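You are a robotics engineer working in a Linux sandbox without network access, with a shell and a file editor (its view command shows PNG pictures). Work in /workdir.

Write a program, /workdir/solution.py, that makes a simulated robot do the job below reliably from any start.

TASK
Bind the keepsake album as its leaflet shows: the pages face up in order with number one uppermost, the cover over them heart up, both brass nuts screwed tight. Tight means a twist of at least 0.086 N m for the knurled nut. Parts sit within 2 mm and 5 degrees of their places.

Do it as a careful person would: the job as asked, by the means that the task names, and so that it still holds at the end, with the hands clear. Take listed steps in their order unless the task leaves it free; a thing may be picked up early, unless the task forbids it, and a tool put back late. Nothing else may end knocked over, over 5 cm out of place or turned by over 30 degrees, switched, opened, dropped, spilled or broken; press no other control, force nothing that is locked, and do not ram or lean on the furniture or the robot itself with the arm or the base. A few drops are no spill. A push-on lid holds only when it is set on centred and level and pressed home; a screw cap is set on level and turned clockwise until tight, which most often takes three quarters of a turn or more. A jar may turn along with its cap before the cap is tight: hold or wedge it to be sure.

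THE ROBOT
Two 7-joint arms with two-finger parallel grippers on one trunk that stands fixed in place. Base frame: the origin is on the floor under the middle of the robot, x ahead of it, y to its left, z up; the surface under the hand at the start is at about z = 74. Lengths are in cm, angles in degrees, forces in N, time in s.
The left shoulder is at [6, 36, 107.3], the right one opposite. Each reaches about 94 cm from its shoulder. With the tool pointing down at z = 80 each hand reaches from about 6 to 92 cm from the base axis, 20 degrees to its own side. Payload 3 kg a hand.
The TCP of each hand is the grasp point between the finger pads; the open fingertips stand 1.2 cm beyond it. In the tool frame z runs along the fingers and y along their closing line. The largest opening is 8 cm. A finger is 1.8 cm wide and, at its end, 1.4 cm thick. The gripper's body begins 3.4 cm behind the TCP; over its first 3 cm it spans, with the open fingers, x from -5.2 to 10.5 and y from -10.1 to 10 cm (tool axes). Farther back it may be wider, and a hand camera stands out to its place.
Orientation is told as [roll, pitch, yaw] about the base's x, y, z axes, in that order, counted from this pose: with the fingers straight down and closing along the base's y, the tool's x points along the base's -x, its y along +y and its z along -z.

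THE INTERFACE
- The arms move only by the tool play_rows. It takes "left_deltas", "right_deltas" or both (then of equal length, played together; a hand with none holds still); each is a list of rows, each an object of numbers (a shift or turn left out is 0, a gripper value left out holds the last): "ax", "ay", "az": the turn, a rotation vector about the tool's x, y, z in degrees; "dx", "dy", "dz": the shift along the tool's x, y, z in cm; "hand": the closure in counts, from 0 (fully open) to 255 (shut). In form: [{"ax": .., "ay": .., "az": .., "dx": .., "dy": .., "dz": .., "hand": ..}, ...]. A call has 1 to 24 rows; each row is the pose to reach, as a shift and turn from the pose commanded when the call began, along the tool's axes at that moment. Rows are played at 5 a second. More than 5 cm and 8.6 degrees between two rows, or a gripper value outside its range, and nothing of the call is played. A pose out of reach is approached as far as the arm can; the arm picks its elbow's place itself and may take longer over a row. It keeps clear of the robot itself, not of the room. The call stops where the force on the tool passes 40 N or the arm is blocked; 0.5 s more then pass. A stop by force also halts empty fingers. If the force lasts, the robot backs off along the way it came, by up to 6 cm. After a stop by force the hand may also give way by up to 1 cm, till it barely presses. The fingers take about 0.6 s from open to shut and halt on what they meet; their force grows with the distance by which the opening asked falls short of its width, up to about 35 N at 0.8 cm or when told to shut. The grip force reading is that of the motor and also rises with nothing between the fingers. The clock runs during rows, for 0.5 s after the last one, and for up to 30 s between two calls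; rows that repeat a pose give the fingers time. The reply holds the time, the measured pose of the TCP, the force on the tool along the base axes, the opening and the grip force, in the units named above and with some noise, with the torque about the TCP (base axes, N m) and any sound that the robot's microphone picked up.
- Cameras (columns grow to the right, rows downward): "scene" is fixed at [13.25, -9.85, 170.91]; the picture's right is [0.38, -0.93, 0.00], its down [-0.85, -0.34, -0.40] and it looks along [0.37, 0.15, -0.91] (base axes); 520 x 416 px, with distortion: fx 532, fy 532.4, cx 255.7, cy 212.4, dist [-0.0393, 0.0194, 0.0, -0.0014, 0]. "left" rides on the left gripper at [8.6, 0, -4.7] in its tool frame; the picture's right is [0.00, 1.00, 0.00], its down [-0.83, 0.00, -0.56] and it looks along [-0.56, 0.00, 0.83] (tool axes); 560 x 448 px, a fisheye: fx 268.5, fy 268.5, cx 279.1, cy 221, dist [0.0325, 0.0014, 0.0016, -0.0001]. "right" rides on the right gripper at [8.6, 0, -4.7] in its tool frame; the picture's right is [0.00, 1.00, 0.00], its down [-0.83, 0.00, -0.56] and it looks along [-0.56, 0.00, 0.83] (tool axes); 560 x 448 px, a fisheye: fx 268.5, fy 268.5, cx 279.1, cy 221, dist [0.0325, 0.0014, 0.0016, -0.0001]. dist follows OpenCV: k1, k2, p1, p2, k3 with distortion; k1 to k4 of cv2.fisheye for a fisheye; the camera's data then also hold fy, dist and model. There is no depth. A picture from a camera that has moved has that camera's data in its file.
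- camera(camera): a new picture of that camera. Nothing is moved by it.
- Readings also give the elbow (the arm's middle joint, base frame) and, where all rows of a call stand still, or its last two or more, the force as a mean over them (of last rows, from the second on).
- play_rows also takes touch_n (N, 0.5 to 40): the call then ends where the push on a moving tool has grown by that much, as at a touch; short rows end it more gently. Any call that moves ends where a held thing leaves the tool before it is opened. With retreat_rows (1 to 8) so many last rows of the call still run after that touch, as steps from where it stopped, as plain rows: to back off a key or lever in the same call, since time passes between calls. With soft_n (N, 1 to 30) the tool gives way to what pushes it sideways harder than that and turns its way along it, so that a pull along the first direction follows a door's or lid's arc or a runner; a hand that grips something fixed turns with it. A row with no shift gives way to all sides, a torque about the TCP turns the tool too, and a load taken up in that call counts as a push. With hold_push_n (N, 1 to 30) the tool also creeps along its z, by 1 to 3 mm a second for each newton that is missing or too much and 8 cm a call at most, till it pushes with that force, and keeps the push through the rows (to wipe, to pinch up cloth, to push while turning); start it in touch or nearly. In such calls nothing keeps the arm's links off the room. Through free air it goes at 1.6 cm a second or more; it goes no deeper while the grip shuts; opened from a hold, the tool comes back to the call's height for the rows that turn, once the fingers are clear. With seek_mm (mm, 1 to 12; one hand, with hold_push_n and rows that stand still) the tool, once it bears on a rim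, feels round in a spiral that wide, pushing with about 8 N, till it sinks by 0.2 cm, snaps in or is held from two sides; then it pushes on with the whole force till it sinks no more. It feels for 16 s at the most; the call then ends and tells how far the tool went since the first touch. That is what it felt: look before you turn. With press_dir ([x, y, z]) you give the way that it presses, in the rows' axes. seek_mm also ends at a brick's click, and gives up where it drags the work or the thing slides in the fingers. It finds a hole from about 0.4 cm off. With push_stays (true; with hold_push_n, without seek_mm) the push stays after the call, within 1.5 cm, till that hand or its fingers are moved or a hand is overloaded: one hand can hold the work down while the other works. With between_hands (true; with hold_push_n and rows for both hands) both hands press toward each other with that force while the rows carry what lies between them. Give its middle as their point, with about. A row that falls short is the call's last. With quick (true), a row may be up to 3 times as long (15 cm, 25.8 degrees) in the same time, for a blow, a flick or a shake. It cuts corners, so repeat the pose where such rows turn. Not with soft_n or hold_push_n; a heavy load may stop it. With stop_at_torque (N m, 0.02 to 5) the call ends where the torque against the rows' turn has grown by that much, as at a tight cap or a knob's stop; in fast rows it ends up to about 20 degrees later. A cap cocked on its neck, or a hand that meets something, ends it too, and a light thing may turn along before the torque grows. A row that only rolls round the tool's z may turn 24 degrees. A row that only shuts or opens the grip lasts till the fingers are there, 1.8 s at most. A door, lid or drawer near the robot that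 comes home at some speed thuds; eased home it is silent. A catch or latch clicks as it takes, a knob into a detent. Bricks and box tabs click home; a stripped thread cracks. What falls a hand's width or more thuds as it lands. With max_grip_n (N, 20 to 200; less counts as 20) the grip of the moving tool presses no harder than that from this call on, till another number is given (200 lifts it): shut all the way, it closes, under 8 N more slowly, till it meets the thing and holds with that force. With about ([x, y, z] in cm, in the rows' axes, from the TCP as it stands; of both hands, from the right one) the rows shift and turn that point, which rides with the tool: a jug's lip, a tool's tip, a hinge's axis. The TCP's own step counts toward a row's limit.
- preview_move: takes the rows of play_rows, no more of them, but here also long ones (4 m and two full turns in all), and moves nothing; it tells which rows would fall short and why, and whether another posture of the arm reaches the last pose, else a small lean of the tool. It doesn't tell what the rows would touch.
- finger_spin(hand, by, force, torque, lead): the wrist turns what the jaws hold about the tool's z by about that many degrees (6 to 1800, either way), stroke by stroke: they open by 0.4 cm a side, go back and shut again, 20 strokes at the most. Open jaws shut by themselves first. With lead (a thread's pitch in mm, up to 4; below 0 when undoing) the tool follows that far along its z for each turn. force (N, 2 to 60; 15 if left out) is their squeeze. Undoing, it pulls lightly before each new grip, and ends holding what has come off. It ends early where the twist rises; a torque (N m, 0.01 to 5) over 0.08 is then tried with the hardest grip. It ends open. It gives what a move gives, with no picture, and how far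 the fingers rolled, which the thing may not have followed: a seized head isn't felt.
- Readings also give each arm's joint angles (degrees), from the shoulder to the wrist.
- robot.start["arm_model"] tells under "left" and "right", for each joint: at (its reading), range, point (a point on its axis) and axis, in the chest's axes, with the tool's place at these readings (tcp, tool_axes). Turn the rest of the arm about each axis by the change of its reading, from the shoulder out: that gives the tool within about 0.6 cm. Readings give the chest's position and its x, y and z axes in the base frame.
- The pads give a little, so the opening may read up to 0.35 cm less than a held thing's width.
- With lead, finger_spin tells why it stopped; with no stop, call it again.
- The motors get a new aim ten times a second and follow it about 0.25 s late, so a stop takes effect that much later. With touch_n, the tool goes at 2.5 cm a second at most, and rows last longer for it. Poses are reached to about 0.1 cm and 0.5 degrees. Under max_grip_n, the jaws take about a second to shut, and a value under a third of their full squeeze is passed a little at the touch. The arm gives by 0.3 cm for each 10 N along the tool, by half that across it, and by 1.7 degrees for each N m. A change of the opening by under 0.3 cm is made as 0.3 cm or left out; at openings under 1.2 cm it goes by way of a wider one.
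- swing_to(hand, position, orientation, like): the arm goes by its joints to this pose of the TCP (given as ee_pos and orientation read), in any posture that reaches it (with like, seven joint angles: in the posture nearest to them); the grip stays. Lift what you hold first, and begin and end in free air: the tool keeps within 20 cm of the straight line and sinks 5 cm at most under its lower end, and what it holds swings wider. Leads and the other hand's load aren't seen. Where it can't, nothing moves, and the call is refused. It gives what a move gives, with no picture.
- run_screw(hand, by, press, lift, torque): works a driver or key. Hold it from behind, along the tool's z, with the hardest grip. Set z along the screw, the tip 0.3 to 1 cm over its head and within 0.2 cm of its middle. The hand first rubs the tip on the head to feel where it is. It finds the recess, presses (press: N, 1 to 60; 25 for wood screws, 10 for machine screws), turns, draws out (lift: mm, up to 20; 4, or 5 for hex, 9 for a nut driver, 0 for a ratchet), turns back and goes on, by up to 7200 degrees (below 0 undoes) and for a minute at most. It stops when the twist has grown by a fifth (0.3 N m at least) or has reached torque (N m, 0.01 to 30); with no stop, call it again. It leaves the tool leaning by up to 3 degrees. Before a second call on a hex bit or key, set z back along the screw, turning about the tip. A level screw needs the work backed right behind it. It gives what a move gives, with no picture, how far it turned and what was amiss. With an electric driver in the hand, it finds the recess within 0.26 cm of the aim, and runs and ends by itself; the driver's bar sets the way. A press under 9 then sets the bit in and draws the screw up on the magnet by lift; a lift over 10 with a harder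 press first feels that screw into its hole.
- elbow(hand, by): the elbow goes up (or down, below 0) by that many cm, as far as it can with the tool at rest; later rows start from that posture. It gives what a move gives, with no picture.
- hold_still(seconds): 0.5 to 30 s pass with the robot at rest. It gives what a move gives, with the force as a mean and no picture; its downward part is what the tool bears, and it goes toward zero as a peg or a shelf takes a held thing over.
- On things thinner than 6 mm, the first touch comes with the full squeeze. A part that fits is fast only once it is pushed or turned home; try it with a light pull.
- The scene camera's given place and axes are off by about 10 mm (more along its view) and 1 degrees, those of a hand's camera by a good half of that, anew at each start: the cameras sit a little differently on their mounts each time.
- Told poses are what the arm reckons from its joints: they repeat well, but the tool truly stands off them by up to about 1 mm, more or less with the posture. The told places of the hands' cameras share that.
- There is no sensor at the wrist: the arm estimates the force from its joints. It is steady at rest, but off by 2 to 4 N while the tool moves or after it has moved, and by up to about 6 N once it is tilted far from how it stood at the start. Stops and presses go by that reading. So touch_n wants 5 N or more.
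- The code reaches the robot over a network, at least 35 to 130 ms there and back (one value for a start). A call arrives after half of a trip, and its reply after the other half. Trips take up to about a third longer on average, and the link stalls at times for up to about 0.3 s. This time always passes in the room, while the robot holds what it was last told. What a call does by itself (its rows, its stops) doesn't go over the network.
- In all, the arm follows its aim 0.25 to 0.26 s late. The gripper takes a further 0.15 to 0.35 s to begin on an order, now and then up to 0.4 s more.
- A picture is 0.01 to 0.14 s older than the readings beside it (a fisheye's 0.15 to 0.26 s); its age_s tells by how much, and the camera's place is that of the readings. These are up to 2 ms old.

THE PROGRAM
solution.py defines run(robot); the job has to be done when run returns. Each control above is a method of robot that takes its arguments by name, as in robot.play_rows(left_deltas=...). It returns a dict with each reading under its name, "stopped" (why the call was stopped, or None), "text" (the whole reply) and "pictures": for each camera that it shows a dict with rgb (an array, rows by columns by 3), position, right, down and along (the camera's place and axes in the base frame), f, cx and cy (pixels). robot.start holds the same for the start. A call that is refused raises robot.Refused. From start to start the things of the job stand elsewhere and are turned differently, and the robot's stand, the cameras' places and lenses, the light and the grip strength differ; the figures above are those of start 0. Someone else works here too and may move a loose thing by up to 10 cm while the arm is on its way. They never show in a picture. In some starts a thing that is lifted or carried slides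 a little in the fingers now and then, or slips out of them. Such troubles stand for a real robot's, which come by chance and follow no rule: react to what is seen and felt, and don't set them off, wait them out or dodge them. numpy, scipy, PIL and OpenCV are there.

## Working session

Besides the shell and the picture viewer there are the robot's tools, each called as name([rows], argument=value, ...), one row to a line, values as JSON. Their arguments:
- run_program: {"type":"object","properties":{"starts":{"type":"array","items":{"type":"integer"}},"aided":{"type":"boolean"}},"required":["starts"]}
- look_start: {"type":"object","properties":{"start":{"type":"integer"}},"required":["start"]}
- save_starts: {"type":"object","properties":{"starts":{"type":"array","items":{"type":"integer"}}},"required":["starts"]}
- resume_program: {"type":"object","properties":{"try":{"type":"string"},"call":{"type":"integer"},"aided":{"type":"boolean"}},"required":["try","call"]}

Start 0 reads:
t: 0.0
left_ee_pos: [52.23, 20.95, 99.66]
left_orientation: [0.0, 0.0, 0.0]
left_ft_force: [0.0, 0.0, 0.0]
left_wrist_torque: [0.0, 0.0, 0.0]
left_width: 7.99
left_grip_force: 0.0
left_joint angles: [10.1, -4.9, 7.9, 136.2, 0.9, 48.7, 17.4]
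left_elbow: [11.09, 33.89, 139.49]
right_ee_pos: [52.9, -27.5, 104.53]
right_orientation: [0.0, 0.0, 0.1]
right_ft_force: [0.0, 0.0, 0.0]
right_wrist_torque: [0.0, 0.0, 0.0]
right_width: 7.99
right_grip_force: 0.0
right_joint angles: [5.7, -10.4, 4.4, 134.4, 1.0, 56.0, 9.5]
right_elbow: [8.29, -35.1, 139.9]
chest position: [-0.01, 0.01, 107.3]
chest axes: [[1.0, 0.0004, 0.0], [-0.0004, 1.0, 0.0], [0.0, 0.0, 1.0]]
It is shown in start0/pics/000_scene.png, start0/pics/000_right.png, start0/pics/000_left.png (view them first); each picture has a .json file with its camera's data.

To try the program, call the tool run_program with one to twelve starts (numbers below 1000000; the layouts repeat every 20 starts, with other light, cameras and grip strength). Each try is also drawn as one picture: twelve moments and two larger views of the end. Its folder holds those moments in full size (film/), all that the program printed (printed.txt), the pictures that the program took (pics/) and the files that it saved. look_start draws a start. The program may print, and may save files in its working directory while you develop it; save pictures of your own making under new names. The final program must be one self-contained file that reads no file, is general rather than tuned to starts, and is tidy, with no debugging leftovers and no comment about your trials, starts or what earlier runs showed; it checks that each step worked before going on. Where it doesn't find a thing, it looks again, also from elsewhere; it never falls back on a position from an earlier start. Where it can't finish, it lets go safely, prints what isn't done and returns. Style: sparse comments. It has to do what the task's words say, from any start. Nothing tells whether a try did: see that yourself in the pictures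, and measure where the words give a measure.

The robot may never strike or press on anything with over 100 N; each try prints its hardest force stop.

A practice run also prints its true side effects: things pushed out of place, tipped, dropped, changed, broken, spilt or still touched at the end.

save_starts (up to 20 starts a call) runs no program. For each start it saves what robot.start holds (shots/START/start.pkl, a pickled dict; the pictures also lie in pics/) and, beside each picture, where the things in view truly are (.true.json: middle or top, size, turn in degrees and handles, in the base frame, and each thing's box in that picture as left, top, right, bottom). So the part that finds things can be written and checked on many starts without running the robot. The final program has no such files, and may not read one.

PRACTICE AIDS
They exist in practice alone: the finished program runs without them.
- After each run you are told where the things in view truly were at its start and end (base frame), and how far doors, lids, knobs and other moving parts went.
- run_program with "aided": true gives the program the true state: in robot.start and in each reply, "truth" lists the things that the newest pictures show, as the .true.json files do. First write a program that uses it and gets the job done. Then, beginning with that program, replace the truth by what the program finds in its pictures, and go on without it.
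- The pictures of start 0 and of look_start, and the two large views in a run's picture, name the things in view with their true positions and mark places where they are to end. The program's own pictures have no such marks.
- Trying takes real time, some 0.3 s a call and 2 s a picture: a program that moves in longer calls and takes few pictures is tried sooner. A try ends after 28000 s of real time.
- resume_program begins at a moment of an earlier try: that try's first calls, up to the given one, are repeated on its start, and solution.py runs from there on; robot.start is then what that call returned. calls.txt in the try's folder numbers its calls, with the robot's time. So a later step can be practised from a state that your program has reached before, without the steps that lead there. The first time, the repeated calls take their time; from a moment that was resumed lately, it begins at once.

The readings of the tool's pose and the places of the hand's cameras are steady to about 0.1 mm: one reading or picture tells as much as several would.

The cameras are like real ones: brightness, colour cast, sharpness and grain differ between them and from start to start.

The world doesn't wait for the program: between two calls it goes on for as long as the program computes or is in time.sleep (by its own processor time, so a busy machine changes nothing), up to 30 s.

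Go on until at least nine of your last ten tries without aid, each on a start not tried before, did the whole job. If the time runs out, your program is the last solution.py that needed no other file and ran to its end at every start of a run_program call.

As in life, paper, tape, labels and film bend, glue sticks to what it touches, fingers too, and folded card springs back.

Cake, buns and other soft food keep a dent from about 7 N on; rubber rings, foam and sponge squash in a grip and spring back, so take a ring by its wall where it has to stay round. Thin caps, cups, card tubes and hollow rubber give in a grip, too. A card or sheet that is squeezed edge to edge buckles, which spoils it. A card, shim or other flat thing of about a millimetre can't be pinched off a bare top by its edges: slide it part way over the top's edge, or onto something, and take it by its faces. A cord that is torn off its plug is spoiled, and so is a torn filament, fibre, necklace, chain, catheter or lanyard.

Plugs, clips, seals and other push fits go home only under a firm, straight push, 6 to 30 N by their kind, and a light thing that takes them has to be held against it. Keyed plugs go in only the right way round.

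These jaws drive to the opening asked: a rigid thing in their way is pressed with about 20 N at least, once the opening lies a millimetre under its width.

```bash
cd /workdir; ls -laR . | head -50; cat start0/pics/*.json; nproc; free -g; python3 -c "import cv2, numpy, scipy; print(cv2.__version__, numpy.__version__, scipy.__version__)"; python3 --version
```

```text
.:
total 16
drwxr-xr-x  4 agent agent 4096 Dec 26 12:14 .
drwxr-xr-x 22 root  root  4096 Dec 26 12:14 ..
drwxr-xr-x  2 agent agent 4096 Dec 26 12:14 pics
drwxr-xr-x  3 agent agent 4096 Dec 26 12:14 start0

./pics:
total 8
drwxr-xr-x 2 agent agent 4096 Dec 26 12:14 .
drwxr-xr-x 4 agent agent 4096 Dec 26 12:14 ..

./start0:
total 12
drwxr-xr-x 3 agent agent 4096 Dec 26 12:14 .
drwxr-xr-x 4 agent agent 4096 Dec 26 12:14 ..
drwxr-xr-x 2 agent agent 4096 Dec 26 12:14 pics

./start0/pics:
total 1116
drwxr-xr-x 2 agent agent   4096 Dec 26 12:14 .
drwxr-xr-x 3 agent agent   4096 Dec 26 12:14 ..
-rw-r--r-- 1 agent agent    267 Jan  1  1970 000_left.json
-rw-r--r-- 1 agent agent 351177 Jan  1  1970 000_left.png
-rw-r--r-- 1 agent agent    270 Jan  1  1970 000_right.json
-rw-r--r-- 1 agent agent 411040 Jan  1  1970 000_right.png
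-rw-r--r-- 1 agent agent    272 Jan  1  1970 000_scene.json
-rw-r--r-- 1 agent agent 355879 Jan  1  1970 000_scene.png
{"position": [43.68, 20.97, 104.39], "right": [-0.0008, 1.0, 0.0001], "down": [0.827, 0.0007, 0.5623], "along": [0.5623, 0.0005, -0.827], "f": 268.5, "cx": 279.1, "cy": 221.0, "fy": 268.5, "dist": [0.0325, 0.0014, 0.0016, -0.0001], "model": "fisheye", "age_s": 0.191}{"position": [44.33, -27.49, 109.24], "right": [-0.0007, 1.0, 0.0001], "down": [0.8271, 0.0005, 0.5621], "along": [0.5621, 0.0006, -0.8271], "f": 268.5, "cx": 279.1, "cy": 221.0, "fy": 268.5, "dist": [0.0325, 0.0014, 0.0016, -0.0001], "model": "fisheye", "age_s": 0.179}{"position": [13.25, -9.85, 170.91], "right": [0.3756, -0.9268, 0.0], "down": [-0.8476, -0.3435, -0.4045], "along": [0.3749, 0.1519, -0.9145], "f": 532.0, "cx": 255.7, "cy": 212.4, "fy": 532.4, "dist": [-0.0393, 0.0194, 0.0, -0.0014, 0], "model": "radial", "age_s": 0.066}2
               total        used        free      shared  buff/cache   available
Mem:               3           0           3           0           0           3
Swap:              0           0           0
4.12.0 2.3.5 1.16.1
Python 3.13.15
```

View /workdir/start0/pics/000_scene.png

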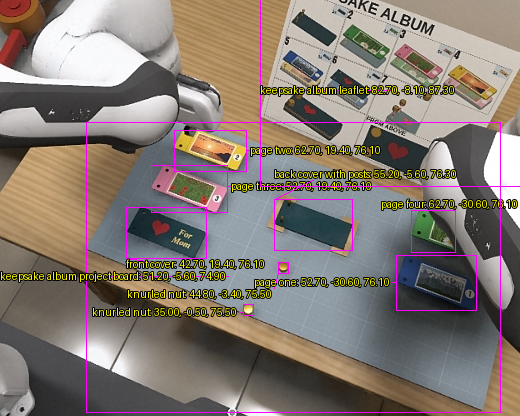

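View /workdir/start0/pics/000_left.png

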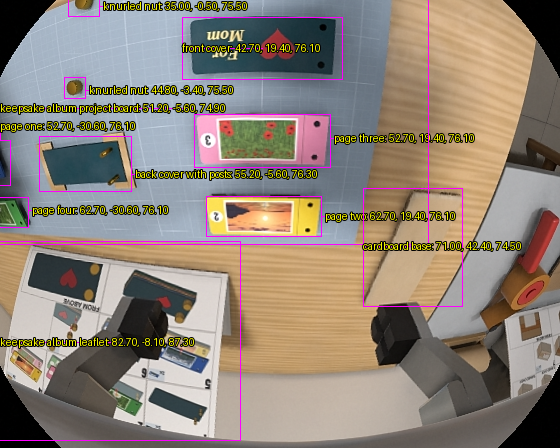

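View /workdir/start0/pics/000_right.png

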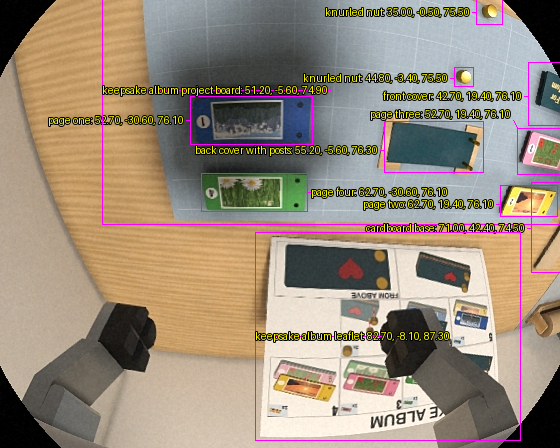

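save_starts(starts=[0,1,2,3,4,5,6,7,8,9,10,11,12,13,14,15,16,17,18,19])

```text
shots/0: start.pkl, pics/000_scene.true.json, pics/000_right.true.json, pics/000_left.true.json
shots/1: start.pkl, pics/000_scene.true.json, pics/000_right.true.json, pics/000_left.true.json
shots/2: start.pkl, pics/000_scene.true.json, pics/000_right.true.json, pics/000_left.true.json
shots/3: start.pkl, pics/000_scene.true.json, pics/000_right.true.json, pics/000_left.true.json
shots/4: start.pkl, pics/000_scene.true.json, pics/000_right.true.json, pics/000_left.true.json
shots/5: start.pkl, pics/000_scene.true.json, pics/000_right.true.json, pics/000_left.true.json
shots/6: start.pkl, pics/000_scene.true.json, pics/000_right.true.json, pics/000_left.true.json
shots/7: start.pkl, pics/000_scene.true.json, pics/000_right.true.json, pics/000_left.true.json
shots/8: start.pkl, pics/000_scene.true.json, pics/000_right.true.json, pics/000_left.true.json
shots/9: start.pkl, pics/000_scene.true.json, pics/000_right.true.json, pics/000_left.true.json
shots/10: start.pkl, pics/000_scene.true.json, pics/000_right.true.json, pics/000_left.true.json
shots/11: start.pkl, pics/000_scene.true.json, pics/000_right.true.json, pics/000_left.true.json
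shots/12: start.pkl, pics/000_scene.true.json, pics/000_right.true.json, pics/000_left.true.json
shots/13: start.pkl, pics/000_scene.true.json, pics/000_right.true.json, pics/000_left.true.json
shots/14: start.pkl, pics/000_scene.true.json, pics/000_right.true.json, pics/000_left.true.json
shots/15: start.pkl, pics/000_scene.true.json, pics/000_right.true.json, pics/000_left.true.json
shots/16: start.pkl, pics/000_scene.true.json, pics/000_right.true.json, pics/000_left.true.json
shots/17: start.pkl, pics/000_scene.true.json, pics/000_right.true.json, pics/000_left.true.json
shots/18: start.pkl, pics/000_scene.true.json, pics/000_right.true.json, pics/000_left.true.json
shots/19: start.pkl, pics/000_scene.true.json, pics/000_right.true.json, pics/000_left.true.json
```

```bash
cd /workdir; ls -R shots/0; cat shots/0/pics/000_scene.true.json; echo; python3 -c "
import pickle
d=pickle.load(open('shots/0/start.pkl','rb'))
for k,v in d.items():
    if k=='pictures':
        for c,p in v.items():
            print(c,{a:(b if a!='rgb' else b.shape) for a,b in p.items()})
    else: print(k,repr(v))
"
```

```text
shots/0:
pics
start.pkl

shots/0/pics:
000_left.json
000_left.png
000_left.true.json
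000_right.json
000_right.png
000_right.true.json
000_scene.json
000_scene.png
000_scene.true.json
{"time_s": 0.0, "things": [{"name": "page four", "centre": [62.7, -30.6, 76.1], "size": [14.0, 5.6, 0.3], "yaw": -90.0, "tilt": 0, "foot_top_z": [75.9, 76.2], "box": [411, 210, 455, 252]}, {"name": "page three", "centre": [52.7, 19.4, 76.1], "size": [14.0, 5.6, 0.3], "yaw": -90.0, "tilt": 0, "foot_top_z": [75.9, 76.2], "box": [151, 165, 227, 212]}, {"name": "page two", "centre": [62.7, 19.4, 76.1], "size": [14.0, 5.6, 0.3], "yaw": -90.0, "tilt": 0, "foot_top_z": [75.9, 76.2], "box": [174, 130, 246, 171]}, {"name": "page one", "centre": [52.7, -30.6, 76.1], "size": [14.0, 5.6, 0.3], "yaw": -90.0, "tilt": 0, "foot_top_z": [75.9, 76.2], "box": [396, 255, 476, 310]}, {"name": "front cover", "centre": [42.7, 19.4, 76.1], "size": [14.0, 5.6, 0.4], "yaw": -90.0, "tilt": 0, "foot_top_z": [75.9, 76.3], "box": [126, 207, 206, 258]}, {"name": "knurled nut", "centre": [35.0, -0.5, 75.5], "size": [1.8, 1.8, 1.3], "yaw": -69.0, "tilt": 0, "foot_top_z": [74.9, 76.2], "box": [243, 304, 253, 315]}, {"name": "knurled nut", "centre": [44.8, -3.4, 75.5], "size": [1.8, 1.8, 1.3], "yaw": -28.0, "tilt": 0, "foot_top_z": [74.9, 76.2], "box": [278, 262, 288, 273]}, {"name": "back cover with posts", "centre": [55.2, -5.6, 76.3], "size": [14.0, 5.6, 2.8], "yaw": -90.0, "tilt": 0, "foot_top_z": [74.9, 77.7], "box": [274, 199, 352, 250]}, {"name": "keepsake album project board", "centre": [51.2, -5.6, 74.9], "size": [76.0, 34.0, 1.9], "yaw": -90.0, "tilt": 0, "foot_top_z": [74.0, 75.9], "box": [86, 122, 500, 412]}, {"name": "cardboard base", "centre": [71.0, 42.4, 74.5], "size": [10.6, 23.8, 1.0], "yaw": 90.0, "tilt": 0, "foot_top_z": [74.0, 75.0]}, {"name": "keepsake album leaflet", "centre": [82.7, -8.1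, 87.3], "size": [42.0, 19.3, 26.5], "yaw": -94.0, "tilt": 0, "foot_top_z": [74.0, 100.5], "box": [260, -4, 524, 186]}]}
stopped None
text 't: 0.0\nleft_ee_pos: [52.23, 20.95, 99.66]\nleft_orientation: [0.0, 0.0, 0.0]\nleft_ft_force: [0.0, 0.0, 0.0]\nleft_wrist_torque: [0.0, 0.0, 0.0]\nleft_width: 7.99\nleft_grip_force: 0.0\nleft_joint angles: [10.1, -4.9, 7.9, 136.2, 0.9, 48.7, 17.4]\nleft_elbow: [11.09, 33.89, 139.49]\nright_ee_pos: [52.9, -27.5, 104.53]\nright_orientation: [0.0, 0.0, 0.1]\nright_ft_force: [0.0, 0.0, 0.0]\nright_wrist_torque: [0.0, 0.0, 0.0]\nright_width: 7.99\nright_grip_force: 0.0\nright_joint angles: [5.7, -10.4, 4.4, 134.4, 1.0, 56.0, 9.5]\nright_elbow: [8.29, -35.1, 139.9]\nchest position: [-0.01, 0.01, 107.3]\nchest axes: [[1.0, 0.0004, 0.0], [-0.0004, 1.0, 0.0], [0.0, 0.0, 1.0]]'
t 0.0
left_ee_pos [52.23, 20.95, 99.66]
left_orientation [0.0, 0.0, 0.0]
left_ft_force [0.0, 0.0, 0.0]
left_wrist_torque [0.0, 0.0, 0.0]
left_width 7.99
left_grip_force 0.0
left_joint angles [10.1, -4.9, 7.9, 136.2, 0.9, 48.7, 17.4]
left_elbow [11.09, 33.89, 139.49]
right_ee_pos [52.9, -27.5, 104.53]
right_orientation [0.0, 0.0, 0.1]
right_ft_force [0.0, 0.0, 0.0]
right_wrist_torque [0.0, 0.0, 0.0]
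right_width 7.99
right_grip_force 0.0
right_joint angles [5.7, -10.4, 4.4, 134.4, 1.0, 56.0, 9.5]
right_elbow [8.29, -35.1, 139.9]
chest position [-0.01, 0.01, 107.3]
chest axes [[1.0, 0.0004, 0.0], [-0.0004, 1.0, 0.0], [0.0, 0.0, 1.0]]
scene {'position': array([ 13.25,  -9.85, 170.91]), 'right': array([ 0.3756, -0.9268,  0.    ]), 'down': array([-0.8476, -0.3435, -0.4045]), 'along': array([ 0.3749,  0.1519, -0.9145]), 'f': 532.0, 'cx': 255.7, 'cy': 212.4, 'fy': 532.4, 'dist': array([-0.0393,  0.0194,  0.    , -0.0014,  0.    ]), 'model': 'radial', 'age_s': 0.066, 'rgb': (416, 520, 3)}
right {'position': array([ 44.33, -27.49, 109.24]), 'right': array([-7.e-04,  1.e+00,  1.e-04]), 'down': array([8.271e-01, 5.000e-04, 5.621e-01]), 'along': array([ 5.621e-01,  6.000e-04, -8.271e-01]), 'f': 268.5, 'cx': 279.1, 'cy': 221.0, 'fy': 268.5, 'dist': array([ 0.0325,  0.0014,  0.0016, -0.0001]), 'model': 'fisheye', 'age_s': 0.179, 'rgb': (448, 560, 3)}
left {'position': array([ 43.68,  20.97, 104.39]), 'right': array([-8.e-04,  1.e+00,  1.e-04]), 'down': array([8.270e-01, 7.000e-04, 5.623e-01]), 'along': array([ 5.623e-01,  5.000e-04, -8.270e-01]), 'f': 268.5, 'cx': 279.1, 'cy': 221.0, 'fy': 268.5, 'dist': array([ 0.0325,  0.0014,  0.0016, -0.0001]), 'model': 'fisheye', 'age_s': 0.191, 'rgb': (448, 560, 3)}
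arm_model {'left': {'at': [10.05, -4.94, 7.94, 136.18, 0.9, 48.69, 17.4], 'range': [[-164.0, 164.0], [-99.0, 99.0], [-164.0, 164.0], [6.0, 174.0], [-164.0, 164.0], [-33.0, 179.0], [-209.0, 119.0]], 'point': [[6.0, 36.0, 0.0], [6.0, 36.0, 0.0], [3.32, 36.47, 31.48], [11.14, 33.93, 32.19], [43.83, 23.57, 13.05], [43.83, 23.57, 13.05], [52.24, 20.94, 2.35]], 'axis': [[0.0, 0.0, -1.0], [0.1746, 0.9846, 0.0], [0.0847, -0.015, -0.9963], [0.3084, 0.9512, 0.0119], [-0.7171, 0.2243, 0.6599], [0.2986, 0.9544, 0.0001], [-0.0004, 0.0, 1.0]], 'slides': [False, False, False, False, False, False, False], 'tcp': [52.24, 20.94, -7.65], 'tool_axes': [[-1.0, -0.0004, -0.0004], [-0.0004, 1.0, 0.0], [0.0004, 0.0, -1.0]]}, 'right': {'at': [5.7, -10.44, 4.42, 134.41, 0.96, 56.0, 9.48], 'range': [[-164.0, 164.0], [-99.0, 99.0], [-164.0, 164.0], [6.0, 174.0], [-164.0, 164.0], [-33.0, 179.0], [-209.0, 119.0]], 'point': [[6.0, -36.0, 0.0], [6.0, -36.0, 0.0], [0.3, -36.57, 31.08], [8.29, -35.13, 32.57], [44.22, -28.98, 17.94], [44.22, -28.98, 17.94], [52.9, -27.52, 7.24]], 'axis': [[0.0, 0.0, 1.0], [-0.0993, 0.9951, 0.0], [-0.1803, -0.018, 0.9835], [-0.1744, 0.9846, -0.014], [0.8177, 0.1369, -0.5591], [-0.1652, 0.9863, -0.0001], [0.0001, -0.0001, -1.0]], 'slides': [False, False, False, False, False, False, False], 'tcp': [52.9, -27.52, -2.76], 'tool_axes': [[-1.0, -0.0005, -0.0001], [-0.0005, 1.0, -0.0001], [0.0001, -0.0001, -1.0]]}}
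```

```bash
cd /workdir; mkdir -p dev; cat > dev/lay.py <<'E'
import json,pickle,sys
from PIL import Image
for s in range(20):
    th={}
    for c in ['scene','left','right']:
        for t in json.load(open(f'shots/{s}/pics/000_{c}.true.json'))['things']:
            th[(t['name'],tuple(t['centre']))]=t
    d=pickle.load(open(f'shots/{s}/start.pkl','rb'))
    print('---',s,d['left_ee_pos'],d['right_ee_pos'],d['left_orientation'],d['pictures']['scene']['position'],d['chest position'])
    for k,t in th.items(): print('   ',t['name'],t['centre'],t['size'],t['yaw'],t['tilt'],t['foot_top_z'])
for g in range(2):
  W=Image.new('RGB',(520*4,416*3))
  for i in range(12):
    s=g*12+i
    if s<20: W.paste(Image.open(f'shots/{s}/pics/000_scene.png'),(i%4*520,i//4*416))
  W.save(f'dev/scenes{g}.png')
E
python3 dev/lay.py
```

```text
--- 0 [52.23, 20.95, 99.66] [52.9, -27.5, 104.53] [0.0, 0.0, 0.0] [ 13.25  -9.85 170.91] [-0.01, 0.01, 107.3]
    page four [62.7, -30.6, 76.1] [14.0, 5.6, 0.3] -90.0 0 [75.9, 76.2]
    page three [52.7, 19.4, 76.1] [14.0, 5.6, 0.3] -90.0 0 [75.9, 76.2]
    page two [62.7, 19.4, 76.1] [14.0, 5.6, 0.3] -90.0 0 [75.9, 76.2]
    page one [52.7, -30.6, 76.1] [14.0, 5.6, 0.3] -90.0 0 [75.9, 76.2]
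    front cover [42.7, 19.4, 76.1] [14.0, 5.6, 0.4] -90.0 0 [75.9, 76.3]
    knurled nut [35.0, -0.5, 75.5] [1.8, 1.8, 1.3] -69.0 0 [74.9, 76.2]
    knurled nut [44.8, -3.4, 75.5] [1.8, 1.8, 1.3] -28.0 0 [74.9, 76.2]
    back cover with posts [55.2, -5.6, 76.3] [14.0, 5.6, 2.8] -90.0 0 [74.9, 77.7]
    keepsake album project board [51.2, -5.6, 74.9] [76.0, 34.0, 1.9] -90.0 0 [74.0, 75.9]
    cardboard base [71.0, 42.4, 74.5] [10.6, 23.8, 1.0] 90.0 0 [74.0, 75.0]
    keepsake album leaflet [82.7, -8.1, 87.3] [42.0, 19.3, 26.5] -94.0 0 [74.0, 100.5]
--- 1 [53.34, 37.99, 108.66] [60.48, -17.03, 98.75] [0.0, 0.0, 0.0] [ 16.82  76.17 138.43] [-0.02, 0.02, 107.31]
    page four [57.7, -20.6, 76.1] [14.0, 5.6, 0.3] -90.0 0 [75.9, 76.2]
    page three [47.7, 29.4, 76.1] [14.0, 5.6, 0.3] -90.0 0 [75.9, 76.2]
    page two [57.7, 29.4, 76.1] [14.0, 5.6, 0.3] -90.0 0 [75.9, 76.2]
    page one [47.7, -20.6, 76.1] [14.0, 5.6, 0.3] -90.0 0 [75.9, 76.2]
    front cover [37.7, 29.4, 76.1] [14.0, 5.6, 0.4] -90.0 0 [75.9, 76.3]
    knurled nut [52.3, -8.5, 75.5] [1.8, 1.8, 1.3] -155.0 0 [74.9, 76.2]
    knurled nut [29.8, -11.3, 75.5] [1.8, 1.8, 1.3] 12.0 0 [74.9, 76.2]
    keepsake album leaflet [78.4, 3.2, 87.3] [42.0, 19.3, 26.5] -97.0 0 [74.0, 100.5]
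    back cover with posts [50.2, 4.4, 76.3] [14.0, 5.6, 2.8] -90.0 0 [74.9, 77.7]
    keepsake album project board [46.2, 4.4, 74.9] [76.0, 34.0, 1.9] -90.0 0 [74.0, 75.9]
    cardboard base [72.7, 50.7, 74.5] [10.6, 23.8, 1.0] 84.0 0 [74.0, 75.0]
--- 2 [45.38, 30.8, 109.18] [52.84, -9.76, 104.46] [0.0, 0.0, 0.1] [ 10.04  10.44 172.18] [-0.01, 0.01, 107.31]
    page four [57.7, -20.6, 76.1] [14.0, 5.6, 0.3] -90.0 0 [75.9, 76.2]
    page three [47.7, 29.4, 76.1] [14.0, 5.6, 0.3] -90.0 0 [75.9, 76.2]
    page two [57.7, 29.4, 76.1] [14.0, 5.6, 0.3] -90.0 0 [75.9, 76.2]
    page one [47.7, -20.6, 76.1] [14.0, 5.6, 0.3] -90.0 0 [75.9, 76.2]
    front cover [37.7, 29.4, 76.1] [14.0, 5.6, 0.4] -90.0 0 [75.9, 76.3]
    knurled nut [60.3, 4.6, 75.5] [1.8, 1.8, 1.3] -167.0 0 [74.9, 76.2]
    knurled nut [44.0, 9.4, 75.5] [1.8, 1.8, 1.3] 101.0 0 [74.9, 76.2]
    back cover with posts [50.2, 4.4, 76.3] [14.0, 5.6, 2.8] -90.0 0 [74.9, 77.7]
    keepsake album project board [46.2, 4.4, 74.9] [76.0, 34.0, 1.9] -90.0 0 [74.0, 75.9]
    keepsake album leaflet [77.3, 10.7, 87.3] [42.0, 19.3, 26.5] -91.0 0 [74.0, 100.5]
    cardboard base [55.9, 54.9, 74.5] [10.6, 23.8, 1.0] 102.0 0 [74.0, 75.0]
--- 3 [54.09, 20.38, 101.32] [55.36, -37.84, 102.51] [0.0, 0.0, 0.0] [  8.75 -18.43 173.28] [0.0, 0.01, 107.3]
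    page four [62.7, -30.6, 76.1] [14.0, 5.6, 0.3] -90.0 0 [75.9, 76.2]
    page three [52.7, 19.4, 76.1] [14.0, 5.6, 0.3] -90.0 0 [75.9, 76.2]
    page two [62.7, 19.4, 76.1] [14.0, 5.6, 0.3] -90.0 0 [75.9, 76.2]
    page one [52.7, -30.6, 76.1] [14.0, 5.6, 0.3] -90.0 0 [75.9, 76.2]
    front cover [42.7, 19.4, 76.1] [14.0, 5.6, 0.4] -90.0 0 [75.9, 76.3]
    knurled nut [41.3, -7.2, 75.5] [1.8, 1.8, 1.3] -17.0 0 [74.9, 76.2]
    knurled nut [36.1, -36.0, 75.5] [1.8, 1.8, 1.3] 135.0 0 [74.9, 76.2]
    back cover with posts [55.2, -5.6, 76.3] [14.0, 5.6, 2.8] -90.0 0 [74.9, 77.7]
    keepsake album project board [51.2, -5.6, 74.9] [76.0, 34.0, 1.9] -90.0 0 [74.0, 75.9]
    cardboard base [73.6, 45.0, 74.5] [10.6, 23.8, 1.0] 80.0 0 [74.0, 75.0]
    keepsake album leaflet [82.2, -10.3, 87.3] [42.0, 19.3, 26.5] -87.0 0 [74.0, 100.5]
--- 4 [63.71, 25.06, 100.16] [59.16, -22.74, 107.6] [0.0, -0.1, 0.0] [ 21.79  78.09 117.17] [-0.01, -0.01, 107.29]
    page four [57.7, -25.6, 76.1] [14.0, 5.6, 0.3] -90.0 0 [75.9, 76.2]
    page three [47.7, 24.4, 76.1] [14.0, 5.6, 0.3] -90.0 0 [75.9, 76.2]
    page two [57.7, 24.4, 76.1] [14.0, 5.6, 0.3] -90.0 0 [75.9, 76.2]
    page one [47.7, -25.6, 76.1] [14.0, 5.6, 0.3] -90.0 0 [75.9, 76.2]
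    front cover [37.7, 24.4, 76.1] [14.0, 5.6, 0.4] -90.0 0 [75.9, 76.3]
    knurled nut [35.0, -26.1, 75.5] [1.8, 1.8, 1.3] 33.0 0 [74.9, 76.2]
    knurled nut [60.4, -15.3, 75.5] [1.8, 1.8, 1.3] -40.0 0 [74.9, 76.2]
    keepsake album leaflet [78.7, 3.7, 87.3] [42.0, 19.3, 26.5] -92.0 0 [74.0, 100.5]
    cardboard base [69.3, 50.0, 74.5] [10.6, 23.8, 1.0] 94.0 0 [74.0, 75.0]
    back cover with posts [50.2, -0.6, 76.3] [14.0, 5.6, 2.8] -90.0 0 [74.9, 77.7]
    keepsake album project board [46.2, -0.6, 74.9] [76.0, 34.0, 1.9] -90.0 0 [74.0, 75.9]
--- 5 [58.16, 17.48, 105.4] [49.28, -22.85, 108.95] [0.1, 0.1, 0.0] [  4.13  61.87 138.32] [-0.0, -0.02, 107.31]
    page four [57.7, -30.6, 76.1] [14.0, 5.6, 0.3] -90.0 0 [75.9, 76.2]
    page three [47.7, 19.4, 76.1] [14.0, 5.6, 0.3] -90.0 0 [75.9, 76.2]
    page two [57.7, 19.4, 76.1] [14.0, 5.6, 0.3] -90.0 0 [75.9, 76.2]
    page one [47.7, -30.6, 76.1] [14.0, 5.6, 0.3] -90.0 0 [75.9, 76.2]
    front cover [37.7, 19.4, 76.1] [14.0, 5.6, 0.4] -90.0 0 [75.9, 76.3]
    knurled nut [38.7, -12.6, 75.5] [1.8, 1.8, 1.3] -30.0 0 [74.9, 76.2]
    knurled nut [30.8, -11.7, 75.5] [1.8, 1.8, 1.3] -74.0 0 [74.9, 76.2]
    keepsake album leaflet [75.7, 0.3, 87.3] [42.0, 19.3, 26.5] -90.0 0 [74.0, 100.5]
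    back cover with posts [50.2, -5.6, 76.3] [14.0, 5.6, 2.8] -90.0 0 [74.9, 77.7]
    keepsake album project board [46.2, -5.6, 74.9] [76.0, 34.0, 1.9] -90.0 0 [74.0, 75.9]
    cardboard base [52.4, 42.8, 74.5] [10.6, 23.8, 1.0] 103.0 0 [74.0, 75.0]
--- 6 [56.92, 12.41, 99.34] [58.51, -30.03, 101.63] [0.0, 0.0, 0.0] [ 18.76  68.04 137.08] [0.0, 0.02, 107.29]
    page four [57.7, -30.6, 76.1] [14.0, 5.6, 0.3] -90.0 0 [75.9, 76.2]
    page three [47.7, 19.4, 76.1] [14.0, 5.6, 0.3] -90.0 0 [75.9, 76.2]
    page two [57.7, 19.4, 76.1] [14.0, 5.6, 0.3] -90.0 0 [75.9, 76.2]
    page one [47.7, -30.6, 76.1] [14.0, 5.6, 0.3] -90.0 0 [75.9, 76.2]
    front cover [37.7, 19.4, 76.1] [14.0, 5.6, 0.4] -90.0 0 [75.9, 76.3]
    knurled nut [37.8, -17.5, 75.5] [1.8, 1.8, 1.3] 127.0 0 [74.9, 76.2]
    knurled nut [28.1, -25.0, 74.9] [1.8, 1.8, 1.3] 89.0 85 [73.7, 76.1]
    back cover with posts [50.2, -5.6, 76.3] [14.0, 5.6, 2.8] -90.0 0 [74.9, 77.7]
    keepsake album project board [46.2, -5.6, 74.9] [76.0, 34.0, 1.9] -90.0 0 [74.0, 75.9]
    keepsake album leaflet [75.8, -8.6, 87.3] [42.0, 19.3, 26.5] -91.0 0 [74.0, 100.5]
    cardboard base [63.6, 43.9, 74.5] [10.6, 23.8, 1.0] 102.0 0 [74.0, 75.0]
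--- 7 [62.4, 23.03, 108.83] [46.54, -29.5, 104.57] [0.0, 0.0, 0.1] [ 10.17  66.34 133.99] [0.0, -0.0, 107.3]
    page four [57.7, -30.6, 76.1] [14.0, 5.6, 0.3] -90.0 0 [75.9, 76.2]
    page three [47.7, 19.4, 76.1] [14.0, 5.6, 0.3] -90.0 0 [75.9, 76.2]
    page two [57.7, 19.4, 76.1] [14.0, 5.6, 0.3] -90.0 0 [75.9, 76.2]
    page one [47.7, -30.6, 76.1] [14.0, 5.6, 0.3] -90.0 0 [75.9, 76.2]
    front cover [37.7, 19.4, 76.1] [14.0, 5.6, 0.4] -90.0 0 [75.9, 76.3]
    knurled nut [55.5, -10.9, 75.5] [1.8, 1.8, 1.3] 77.0 0 [74.9, 76.2]
    knurled nut [29.5, -23.1, 75.5] [1.8, 1.8, 1.3] 162.0 0 [74.9, 76.2]
    back cover with posts [50.2, -5.6, 76.3] [14.0, 5.6, 2.8] -90.0 0 [74.9, 77.7]
    keepsake album project board [46.2, -5.6, 74.9] [76.0, 34.0, 1.9] -90.0 0 [74.0, 75.9]
    cardboard base [70.4, 44.5, 74.5] [10.6, 23.8, 1.0] 105.0 0 [74.0, 75.0]
    keepsake album leaflet [77.2, -7.0, 87.3] [42.0, 19.3, 26.5] -94.0 0 [74.0, 100.5]
--- 8 [48.1, 26.84, 101.31] [48.03, -6.85, 104.44] [0.0, -0.1, 0.0] [ -5.27  77.14 107.88] [-0.0, -0.0, 107.3]
    page four [57.7, -20.6, 76.1] [14.0, 5.6, 0.3] -90.0 0 [75.9, 76.2]
    page three [47.7, 29.4, 76.1] [14.0, 5.6, 0.3] -90.0 0 [75.9, 76.2]
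    page two [57.7, 29.4, 76.1] [14.0, 5.6, 0.3] -90.0 0 [75.9, 76.2]
    page one [47.7, -20.6, 76.1] [14.0, 5.6, 0.3] -90.0 0 [75.9, 76.2]
    front cover [37.7, 29.4, 76.1] [14.0, 5.6, 0.4] -90.0 0 [75.9, 76.3]
    knurled nut [42.5, -5.8, 75.5] [1.8, 1.8, 1.3] 26.0 0 [74.9, 76.2]
    knurled nut [33.5, -1.8, 75.5] [1.8, 1.8, 1.3] -172.0 0 [74.9, 76.2]
    back cover with posts [50.2, 4.4, 76.3] [14.0, 5.6, 2.8] -90.0 0 [74.9, 77.7]
    keepsake album project board [46.2, 4.4, 74.9] [76.0, 34.0, 1.9] -90.0 0 [74.0, 75.9]
    keepsake album leaflet [76.5, 1.8, 87.3] [42.0, 19.3, 26.5] -86.0 0 [74.0, 100.5]
    cardboard base [66.0, 53.6, 74.5] [10.6, 23.8, 1.0] 82.0 0 [74.0, 75.0]
--- 9 [55.91, 35.59, 105.86] [55.64, -19.79, 105.07] [0.0, -0.1, 0.1] [  9.17   6.49 172.31] [-0.01, 0.0, 107.31]
    page four [57.7, -20.6, 76.1] [14.0, 5.6, 0.3] -90.0 0 [75.9, 76.2]
    page three [47.7, 29.4, 76.1] [14.0, 5.6, 0.3] -90.0 0 [75.9, 76.2]
    page two [57.7, 29.4, 76.1] [14.0, 5.6, 0.3] -90.0 0 [75.9, 76.2]
    page one [47.7, -20.6, 76.1] [14.0, 5.6, 0.3] -90.0 0 [75.9, 76.2]
    front cover [37.7, 29.4, 76.1] [14.0, 5.6, 0.4] -90.0 0 [75.9, 76.3]
    knurled nut [41.4, -26.7, 75.5] [1.8, 1.8, 1.3] -171.0 0 [74.9, 76.2]
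    knurled nut [50.8, -10.4, 75.5] [1.8, 1.8, 1.3] -85.0 0 [74.9, 76.2]
    cardboard base [65.5, 51.4, 74.5] [10.6, 23.8, 1.0] 82.0 0 [74.0, 75.0]
    back cover with posts [50.2, 4.4, 76.3] [14.0, 5.6, 2.8] -90.0 0 [74.9, 77.7]
    keepsake album leaflet [79.6, 2.1, 87.3] [42.0, 19.3, 26.5] -102.0 0 [74.0, 100.5]
    keepsake album project board [46.2, 4.4, 74.9] [76.0, 34.0, 1.9] -90.0 0 [74.0, 75.9]
--- 10 [53.19, 23.82, 101.51] [53.67, -26.83, 106.26] [0.1, -0.1, -0.2] [2.6840e+01 6.0000e-02 1.7706e+02] [-0.02, -0.01, 107.32]
    page four [62.7, -25.6, 76.1] [14.0, 5.6, 0.3] -90.0 0 [75.9, 76.2]
    page three [52.7, 24.4, 76.1] [14.0, 5.6, 0.3] -90.0 0 [75.9, 76.2]
    page two [62.7, 24.4, 76.1] [14.0, 5.6, 0.3] -90.0 0 [75.9, 76.2]
    page one [52.7, -25.6, 76.1] [14.0, 5.6, 0.3] -90.0 0 [75.9, 76.2]
    front cover [42.7, 24.4, 76.1] [14.0, 5.6, 0.4] -90.0 0 [75.9, 76.3]
    knurled nut [40.5, 3.2, 75.5] [1.8, 1.8, 1.3] -115.0 0 [74.9, 76.2]
    knurled nut [38.5, -27.1, 75.5] [1.8, 1.8, 1.3] -23.0 0 [74.9, 76.2]
    back cover with posts [55.2, -0.6, 76.3] [14.0, 5.6, 2.8] -90.0 0 [74.9, 77.7]
    keepsake album project board [51.2, -0.6, 74.9] [76.0, 34.0, 1.9] -90.0 0 [74.0, 75.9]
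    keepsake album leaflet [82.8, -9.6, 87.3] [42.0, 19.3, 26.5] -87.0 0 [74.0, 100.5]
    cardboard base [72.4, 47.9, 74.5] [10.6, 23.8, 1.0] 72.0 0 [74.0, 75.0]
--- 11 [50.44, 17.47, 100.87] [65.09, -21.48, 103.06] [-0.1, 0.0, 0.1] [  9.51 -12.75 172.  ] [0.0, -0.0, 107.31]
    page four [62.7, -30.6, 76.1] [14.0, 5.6, 0.3] -90.0 0 [75.9, 76.2]
    page three [52.7, 19.4, 76.1] [14.0, 5.6, 0.3] -90.0 0 [75.9, 76.2]
    page two [62.7, 19.4, 76.1] [14.0, 5.6, 0.3] -90.0 0 [75.9, 76.2]
    page one [52.7, -30.6, 76.1] [14.0, 5.6, 0.3] -90.0 0 [75.9, 76.2]
    front cover [42.7, 19.4, 76.1] [14.0, 5.6, 0.4] -90.0 0 [75.9, 76.3]
    knurled nut [30.9, 3.0, 74.6] [1.8, 1.8, 1.3] 43.0 180 [74.0, 75.3]
    knurled nut [35.7, -5.3, 75.5] [1.8, 1.8, 1.3] -157.0 0 [74.9, 76.2]
    keepsake album leaflet [82.7, -12.2, 87.3] [42.0, 19.3, 26.5] -86.0 0 [74.0, 100.5]
    back cover with posts [55.2, -5.6, 76.3] [14.0, 5.6, 2.8] -90.0 0 [74.9, 77.7]
    keepsake album project board [51.2, -5.6, 74.9] [76.0, 34.0, 1.9] -90.0 0 [74.0, 75.9]
    cardboard base [70.8, 43.8, 74.5] [10.6, 23.8, 1.0] 84.0 0 [74.0, 75.0]
--- 12 [49.09, 21.63, 103.1] [47.8, -23.34, 103.46] [0.0, 0.1, -0.1] [ 22.56  76.13 123.51] [-0.0, -0.0, 107.29]
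    page four [57.7, -25.6, 76.1] [14.0, 5.6, 0.3] -90.0 0 [75.9, 76.2]
    page three [47.7, 24.4, 76.1] [14.0, 5.6, 0.3] -90.0 0 [75.9, 76.2]
    page two [57.7, 24.4, 76.1] [14.0, 5.6, 0.3] -90.0 0 [75.9, 76.2]
    page one [47.7, -25.6, 76.1] [14.0, 5.6, 0.3] -90.0 0 [75.9, 76.2]
    front cover [37.7, 24.4, 76.1] [14.0, 5.6, 0.4] -90.0 0 [75.9, 76.3]
    knurled nut [41.1, -1.6, 75.5] [1.8, 1.8, 1.3] 141.0 0 [74.9, 76.2]
    knurled nut [64.4, -26.4, 74.6] [1.8, 1.8, 1.3] -88.0 0 [74.0, 75.3]
    back cover with posts [50.2, -0.6, 76.3] [14.0, 5.6, 2.8] -90.0 0 [74.9, 77.7]
    keepsake album project board [46.2, -0.6, 74.9] [76.0, 34.0, 1.9] -90.0 0 [74.0, 75.9]
    keepsake album leaflet [77.6, -3.3, 87.3] [42.0, 19.3, 26.5] -92.0 0 [74.0, 100.5]
--- 13 [51.28, 28.2, 107.11] [59.45, -17.41, 106.13] [0.0, 0.0, 0.1] [  7.17  -3.25 171.03] [-0.01, -0.0, 107.31]
    page four [57.7, -25.6, 76.1] [14.0, 5.6, 0.3] -90.0 0 [75.9, 76.2]
    page three [47.7, 24.4, 76.1] [14.0, 5.6, 0.3] -90.0 0 [75.9, 76.2]
    page two [57.7, 24.4, 76.1] [14.0, 5.6, 0.3] -90.0 0 [75.9, 76.2]
    page one [47.7, -25.6, 76.1] [14.0, 5.6, 0.3] -90.0 0 [75.9, 76.2]
    front cover [37.7, 24.4, 76.1] [14.0, 5.6, 0.4] -90.0 0 [75.9, 76.3]
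    knurled nut [41.1, -17.5, 75.5] [1.8, 1.8, 1.3] 84.0 0 [74.9, 76.2]
    knurled nut [61.7, -10.6, 75.5] [1.8, 1.8, 1.3] 18.0 0 [74.9, 76.2]
    keepsake album leaflet [77.8, -5.1, 87.3] [42.0, 19.3, 26.5] -90.0 0 [74.0, 100.5]
    back cover with posts [50.2, -0.6, 76.3] [14.0, 5.6, 2.8] -90.0 0 [74.9, 77.7]
    keepsake album project board [46.2, -0.6, 74.9] [76.0, 34.0, 1.9] -90.0 0 [74.0, 75.9]
    cardboard base [74.1, 47.3, 74.5] [10.6, 23.8, 1.0] 74.0 0 [74.0, 75.0]
--- 14 [53.43, 16.75, 102.5] [51.81, -41.1, 102.9] [0.0, 0.0, 0.0] [ 25.52  -9.76 176.97] [0.0, -0.02, 107.31]
    page four [57.7, -35.6, 76.1] [14.0, 5.6, 0.3] -90.0 0 [75.9, 76.2]
    page three [47.7, 14.4, 76.1] [14.0, 5.6, 0.3] -90.0 0 [75.9, 76.2]
    page two [57.7, 14.4, 76.1] [14.0, 5.6, 0.3] -90.0 0 [75.9, 76.2]
    page one [47.7, -35.6, 76.1] [14.0, 5.6, 0.3] -90.0 0 [75.9, 76.2]
    front cover [37.7, 14.4, 76.1] [14.0, 5.6, 0.4] -90.0 0 [75.9, 76.3]
    knurled nut [37.4, -16.9, 75.5] [1.8, 1.8, 1.3] 130.0 0 [74.9, 76.2]
    knurled nut [48.1, -25.8, 75.5] [1.8, 1.8, 1.3] 137.0 0 [74.9, 76.2]
    cardboard base [56.5, 37.7, 74.5] [10.6, 23.8, 1.0] 78.0 0 [74.0, 75.0]
    back cover with posts [50.2, -10.6, 76.3] [14.0, 5.6, 2.8] -90.0 0 [74.9, 77.7]
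    keepsake album project board [46.2, -10.6, 74.9] [76.0, 34.0, 1.9] -90.0 0 [74.0, 75.9]
    keepsake album leaflet [75.8, -10.3, 87.3] [42.0, 19.3, 26.5] -92.0 0 [74.0, 100.5]
--- 15 [54.38, 34.52, 101.49] [51.08, -12.91, 99.76] [0.0, 0.0, 0.0] [ 14.56  74.76 136.66] [0.03, 0.01, 107.3]
    page four [57.7, -20.6, 76.1] [14.0, 5.6, 0.3] -90.0 0 [75.9, 76.2]
    page three [47.7, 29.4, 76.1] [14.0, 5.6, 0.3] -90.0 0 [75.9, 76.2]
    page two [57.7, 29.4, 76.1] [14.0, 5.6, 0.3] -90.0 0 [75.9, 76.2]
    page one [47.7, -20.6, 76.1] [14.0, 5.6, 0.3] -90.0 0 [75.9, 76.2]
    front cover [37.7, 29.4, 76.1] [14.0, 5.6, 0.4] -90.0 0 [75.9, 76.3]
    knurled nut [56.5, -5.0, 75.5] [1.8, 1.8, 1.3] 73.0 0 [74.9, 76.2]
    knurled nut [33.5, 2.8, 75.5] [1.8, 1.8, 1.3] -105.0 0 [74.9, 76.2]
    back cover with posts [50.2, 4.4, 76.3] [14.0, 5.6, 2.8] -90.0 0 [74.9, 77.7]
    keepsake album project board [46.2, 4.4, 74.9] [76.0, 34.0, 1.9] -90.0 0 [74.0, 75.9]
    keepsake album leaflet [77.0, -1.2, 87.3] [42.0, 19.3, 26.5] -91.0 0 [74.0, 100.5]
    cardboard base [55.7, 53.6, 74.5] [10.6, 23.8, 1.0] 82.0 0 [74.0, 75.0]
--- 16 [46.96, 24.85, 108.03] [52.3, -12.39, 105.45] [0.0, 0.0, 0.0] [ 17.57  79.4  119.52] [0.03, -0.01, 107.29]
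    page four [57.7, -20.6, 76.1] [14.0, 5.6, 0.3] -90.0 0 [75.9, 76.2]
    page three [47.7, 29.4, 76.1] [14.0, 5.6, 0.3] -90.0 0 [75.9, 76.2]
    page two [57.7, 29.4, 76.1] [14.0, 5.6, 0.3] -90.0 0 [75.9, 76.2]
    page one [47.7, -20.6, 76.1] [14.0, 5.6, 0.3] -90.0 0 [75.9, 76.2]
    front cover [37.7, 29.4, 76.1] [14.0, 5.6, 0.4] -90.0 0 [75.9, 76.3]
    knurled nut [47.6, -30.7, 75.5] [1.8, 1.8, 1.3] -1.0 0 [74.9, 76.2]
    knurled nut [35.6, -4.1, 75.5] [1.8, 1.8, 1.3] 103.0 0 [74.9, 76.2]
    keepsake album leaflet [77.3, -3.7, 87.3] [42.0, 19.3, 26.5] -94.0 0 [74.0, 100.5]
    back cover with posts [50.2, 4.4, 76.3] [14.0, 5.6, 2.8] -90.0 0 [74.9, 77.7]
    keepsake album project board [46.2, 4.4, 74.9] [76.0, 34.0, 1.9] -90.0 0 [74.0, 75.9]
--- 17 [43.02, 27.98, 100.39] [57.73, -16.98, 101.35] [0.0, 0.0, 0.0] [ 30.8   89.27 111.07] [-0.0, -0.0, 107.3]
    page four [57.7, -20.6, 76.1] [14.0, 5.6, 0.3] -90.0 0 [75.9, 76.2]
    page three [47.7, 29.4, 76.1] [14.0, 5.6, 0.3] -90.0 0 [75.9, 76.2]
    page two [57.7, 29.4, 76.1] [14.0, 5.6, 0.3] -90.0 0 [75.9, 76.2]
    page one [47.7, -20.6, 76.1] [14.0, 5.6, 0.3] -90.0 0 [75.9, 76.2]
    front cover [37.7, 29.4, 76.1] [14.0, 5.6, 0.4] -90.0 0 [75.9, 76.3]
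    knurled nut [28.3, -23.9, 74.9] [1.8, 1.8, 1.3] 93.0 90 [73.6, 76.1]
    knurled nut [28.3, -13.7, 74.6] [1.8, 1.8, 1.3] 105.0 0 [74.0, 75.3]
    keepsake album leaflet [76.8, -3.3, 87.3] [42.0, 19.3, 26.5] -96.0 0 [74.0, 100.5]
    back cover with posts [50.2, 4.4, 76.3] [14.0, 5.6, 2.8] -90.0 0 [74.9, 77.7]
    keepsake album project board [46.2, 4.4, 74.9] [76.0, 34.0, 1.9] -90.0 0 [74.0, 75.9]
    cardboard base [54.2, 54.3, 74.5] [10.6, 23.8, 1.0] 101.0 0 [74.0, 75.0]
--- 18 [55.44, 29.68, 103.47] [57.58, -18.54, 104.23] [-0.1, 0.1, 0.1] [ 19.05  -1.58 171.04] [-0.0, -0.0, 107.3]
    page four [67.7, -20.6, 76.1] [14.0, 5.6, 0.3] -90.0 0 [75.9, 76.2]
    page three [57.7, 29.4, 76.1] [14.0, 5.6, 0.3] -90.0 0 [75.9, 76.2]
    page two [67.7, 29.4, 76.1] [14.0, 5.6, 0.3] -90.0 0 [75.9, 76.2]
    page one [57.7, -20.6, 76.1] [14.0, 5.6, 0.3] -90.0 0 [75.9, 76.2]
    front cover [47.7, 29.4, 76.1] [14.0, 5.6, 0.4] -90.0 0 [75.9, 76.3]
    knurled nut [50.0, 11.5, 75.5] [1.8, 1.8, 1.3] -93.0 0 [74.9, 76.2]
    knurled nut [53.4, -2.6, 75.5] [1.8, 1.8, 1.3] -18.0 0 [74.9, 76.2]
    back cover with posts [60.2, 4.4, 76.3] [14.0, 5.6, 2.8] -90.0 0 [74.9, 77.7]
    keepsake album project board [56.2, 4.4, 74.9] [76.0, 34.0, 1.9] -90.0 0 [74.0, 75.9]
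    cardboard base [71.7, 55.0, 74.5] [10.6, 23.8, 1.0] 81.0 0 [74.0, 75.0]
    keepsake album leaflet [88.9, 9.3, 87.3] [42.0, 19.3, 26.5] -91.0 0 [74.0, 100.5]
--- 19 [50.31, 36.59, 102.68] [61.88, -17.0, 108.05] [0.0, 0.0, 0.0] [ 17.43   1.87 174.41] [0.01, -0.0, 107.31]
    page four [57.7, -20.6, 76.1] [14.0, 5.6, 0.3] -90.0 0 [75.9, 76.2]
    page three [47.7, 29.4, 76.1] [14.0, 5.6, 0.3] -90.0 0 [75.9, 76.2]
    page two [57.7, 29.4, 76.1] [14.0, 5.6, 0.3] -90.0 0 [75.9, 76.2]
    page one [47.7, -20.6, 76.1] [14.0, 5.6, 0.3] -90.0 0 [75.9, 76.2]
    front cover [37.7, 29.4, 76.1] [14.0, 5.6, 0.4] -90.0 0 [75.9, 76.3]
    knurled nut [33.6, -22.5, 75.5] [1.8, 1.8, 1.3] -170.0 0 [74.9, 76.2]
    knurled nut [48.8, -6.4, 75.5] [1.8, 1.8, 1.3] 174.0 0 [74.9, 76.2]
    keepsake album leaflet [78.2, 2.3, 87.3] [42.0, 19.3, 26.5] -92.0 0 [74.0, 100.5]
    cardboard base [70.5, 53.7, 74.5] [10.6, 23.8, 1.0] 96.0 0 [74.0, 75.0]
    back cover with posts [50.2, 4.4, 76.3] [14.0, 5.6, 2.8] -90.0 0 [74.9, 77.7]
    keepsake album project board [46.2, 4.4, 74.9] [76.0, 34.0, 1.9] -90.0 0 [74.0, 75.9]
```

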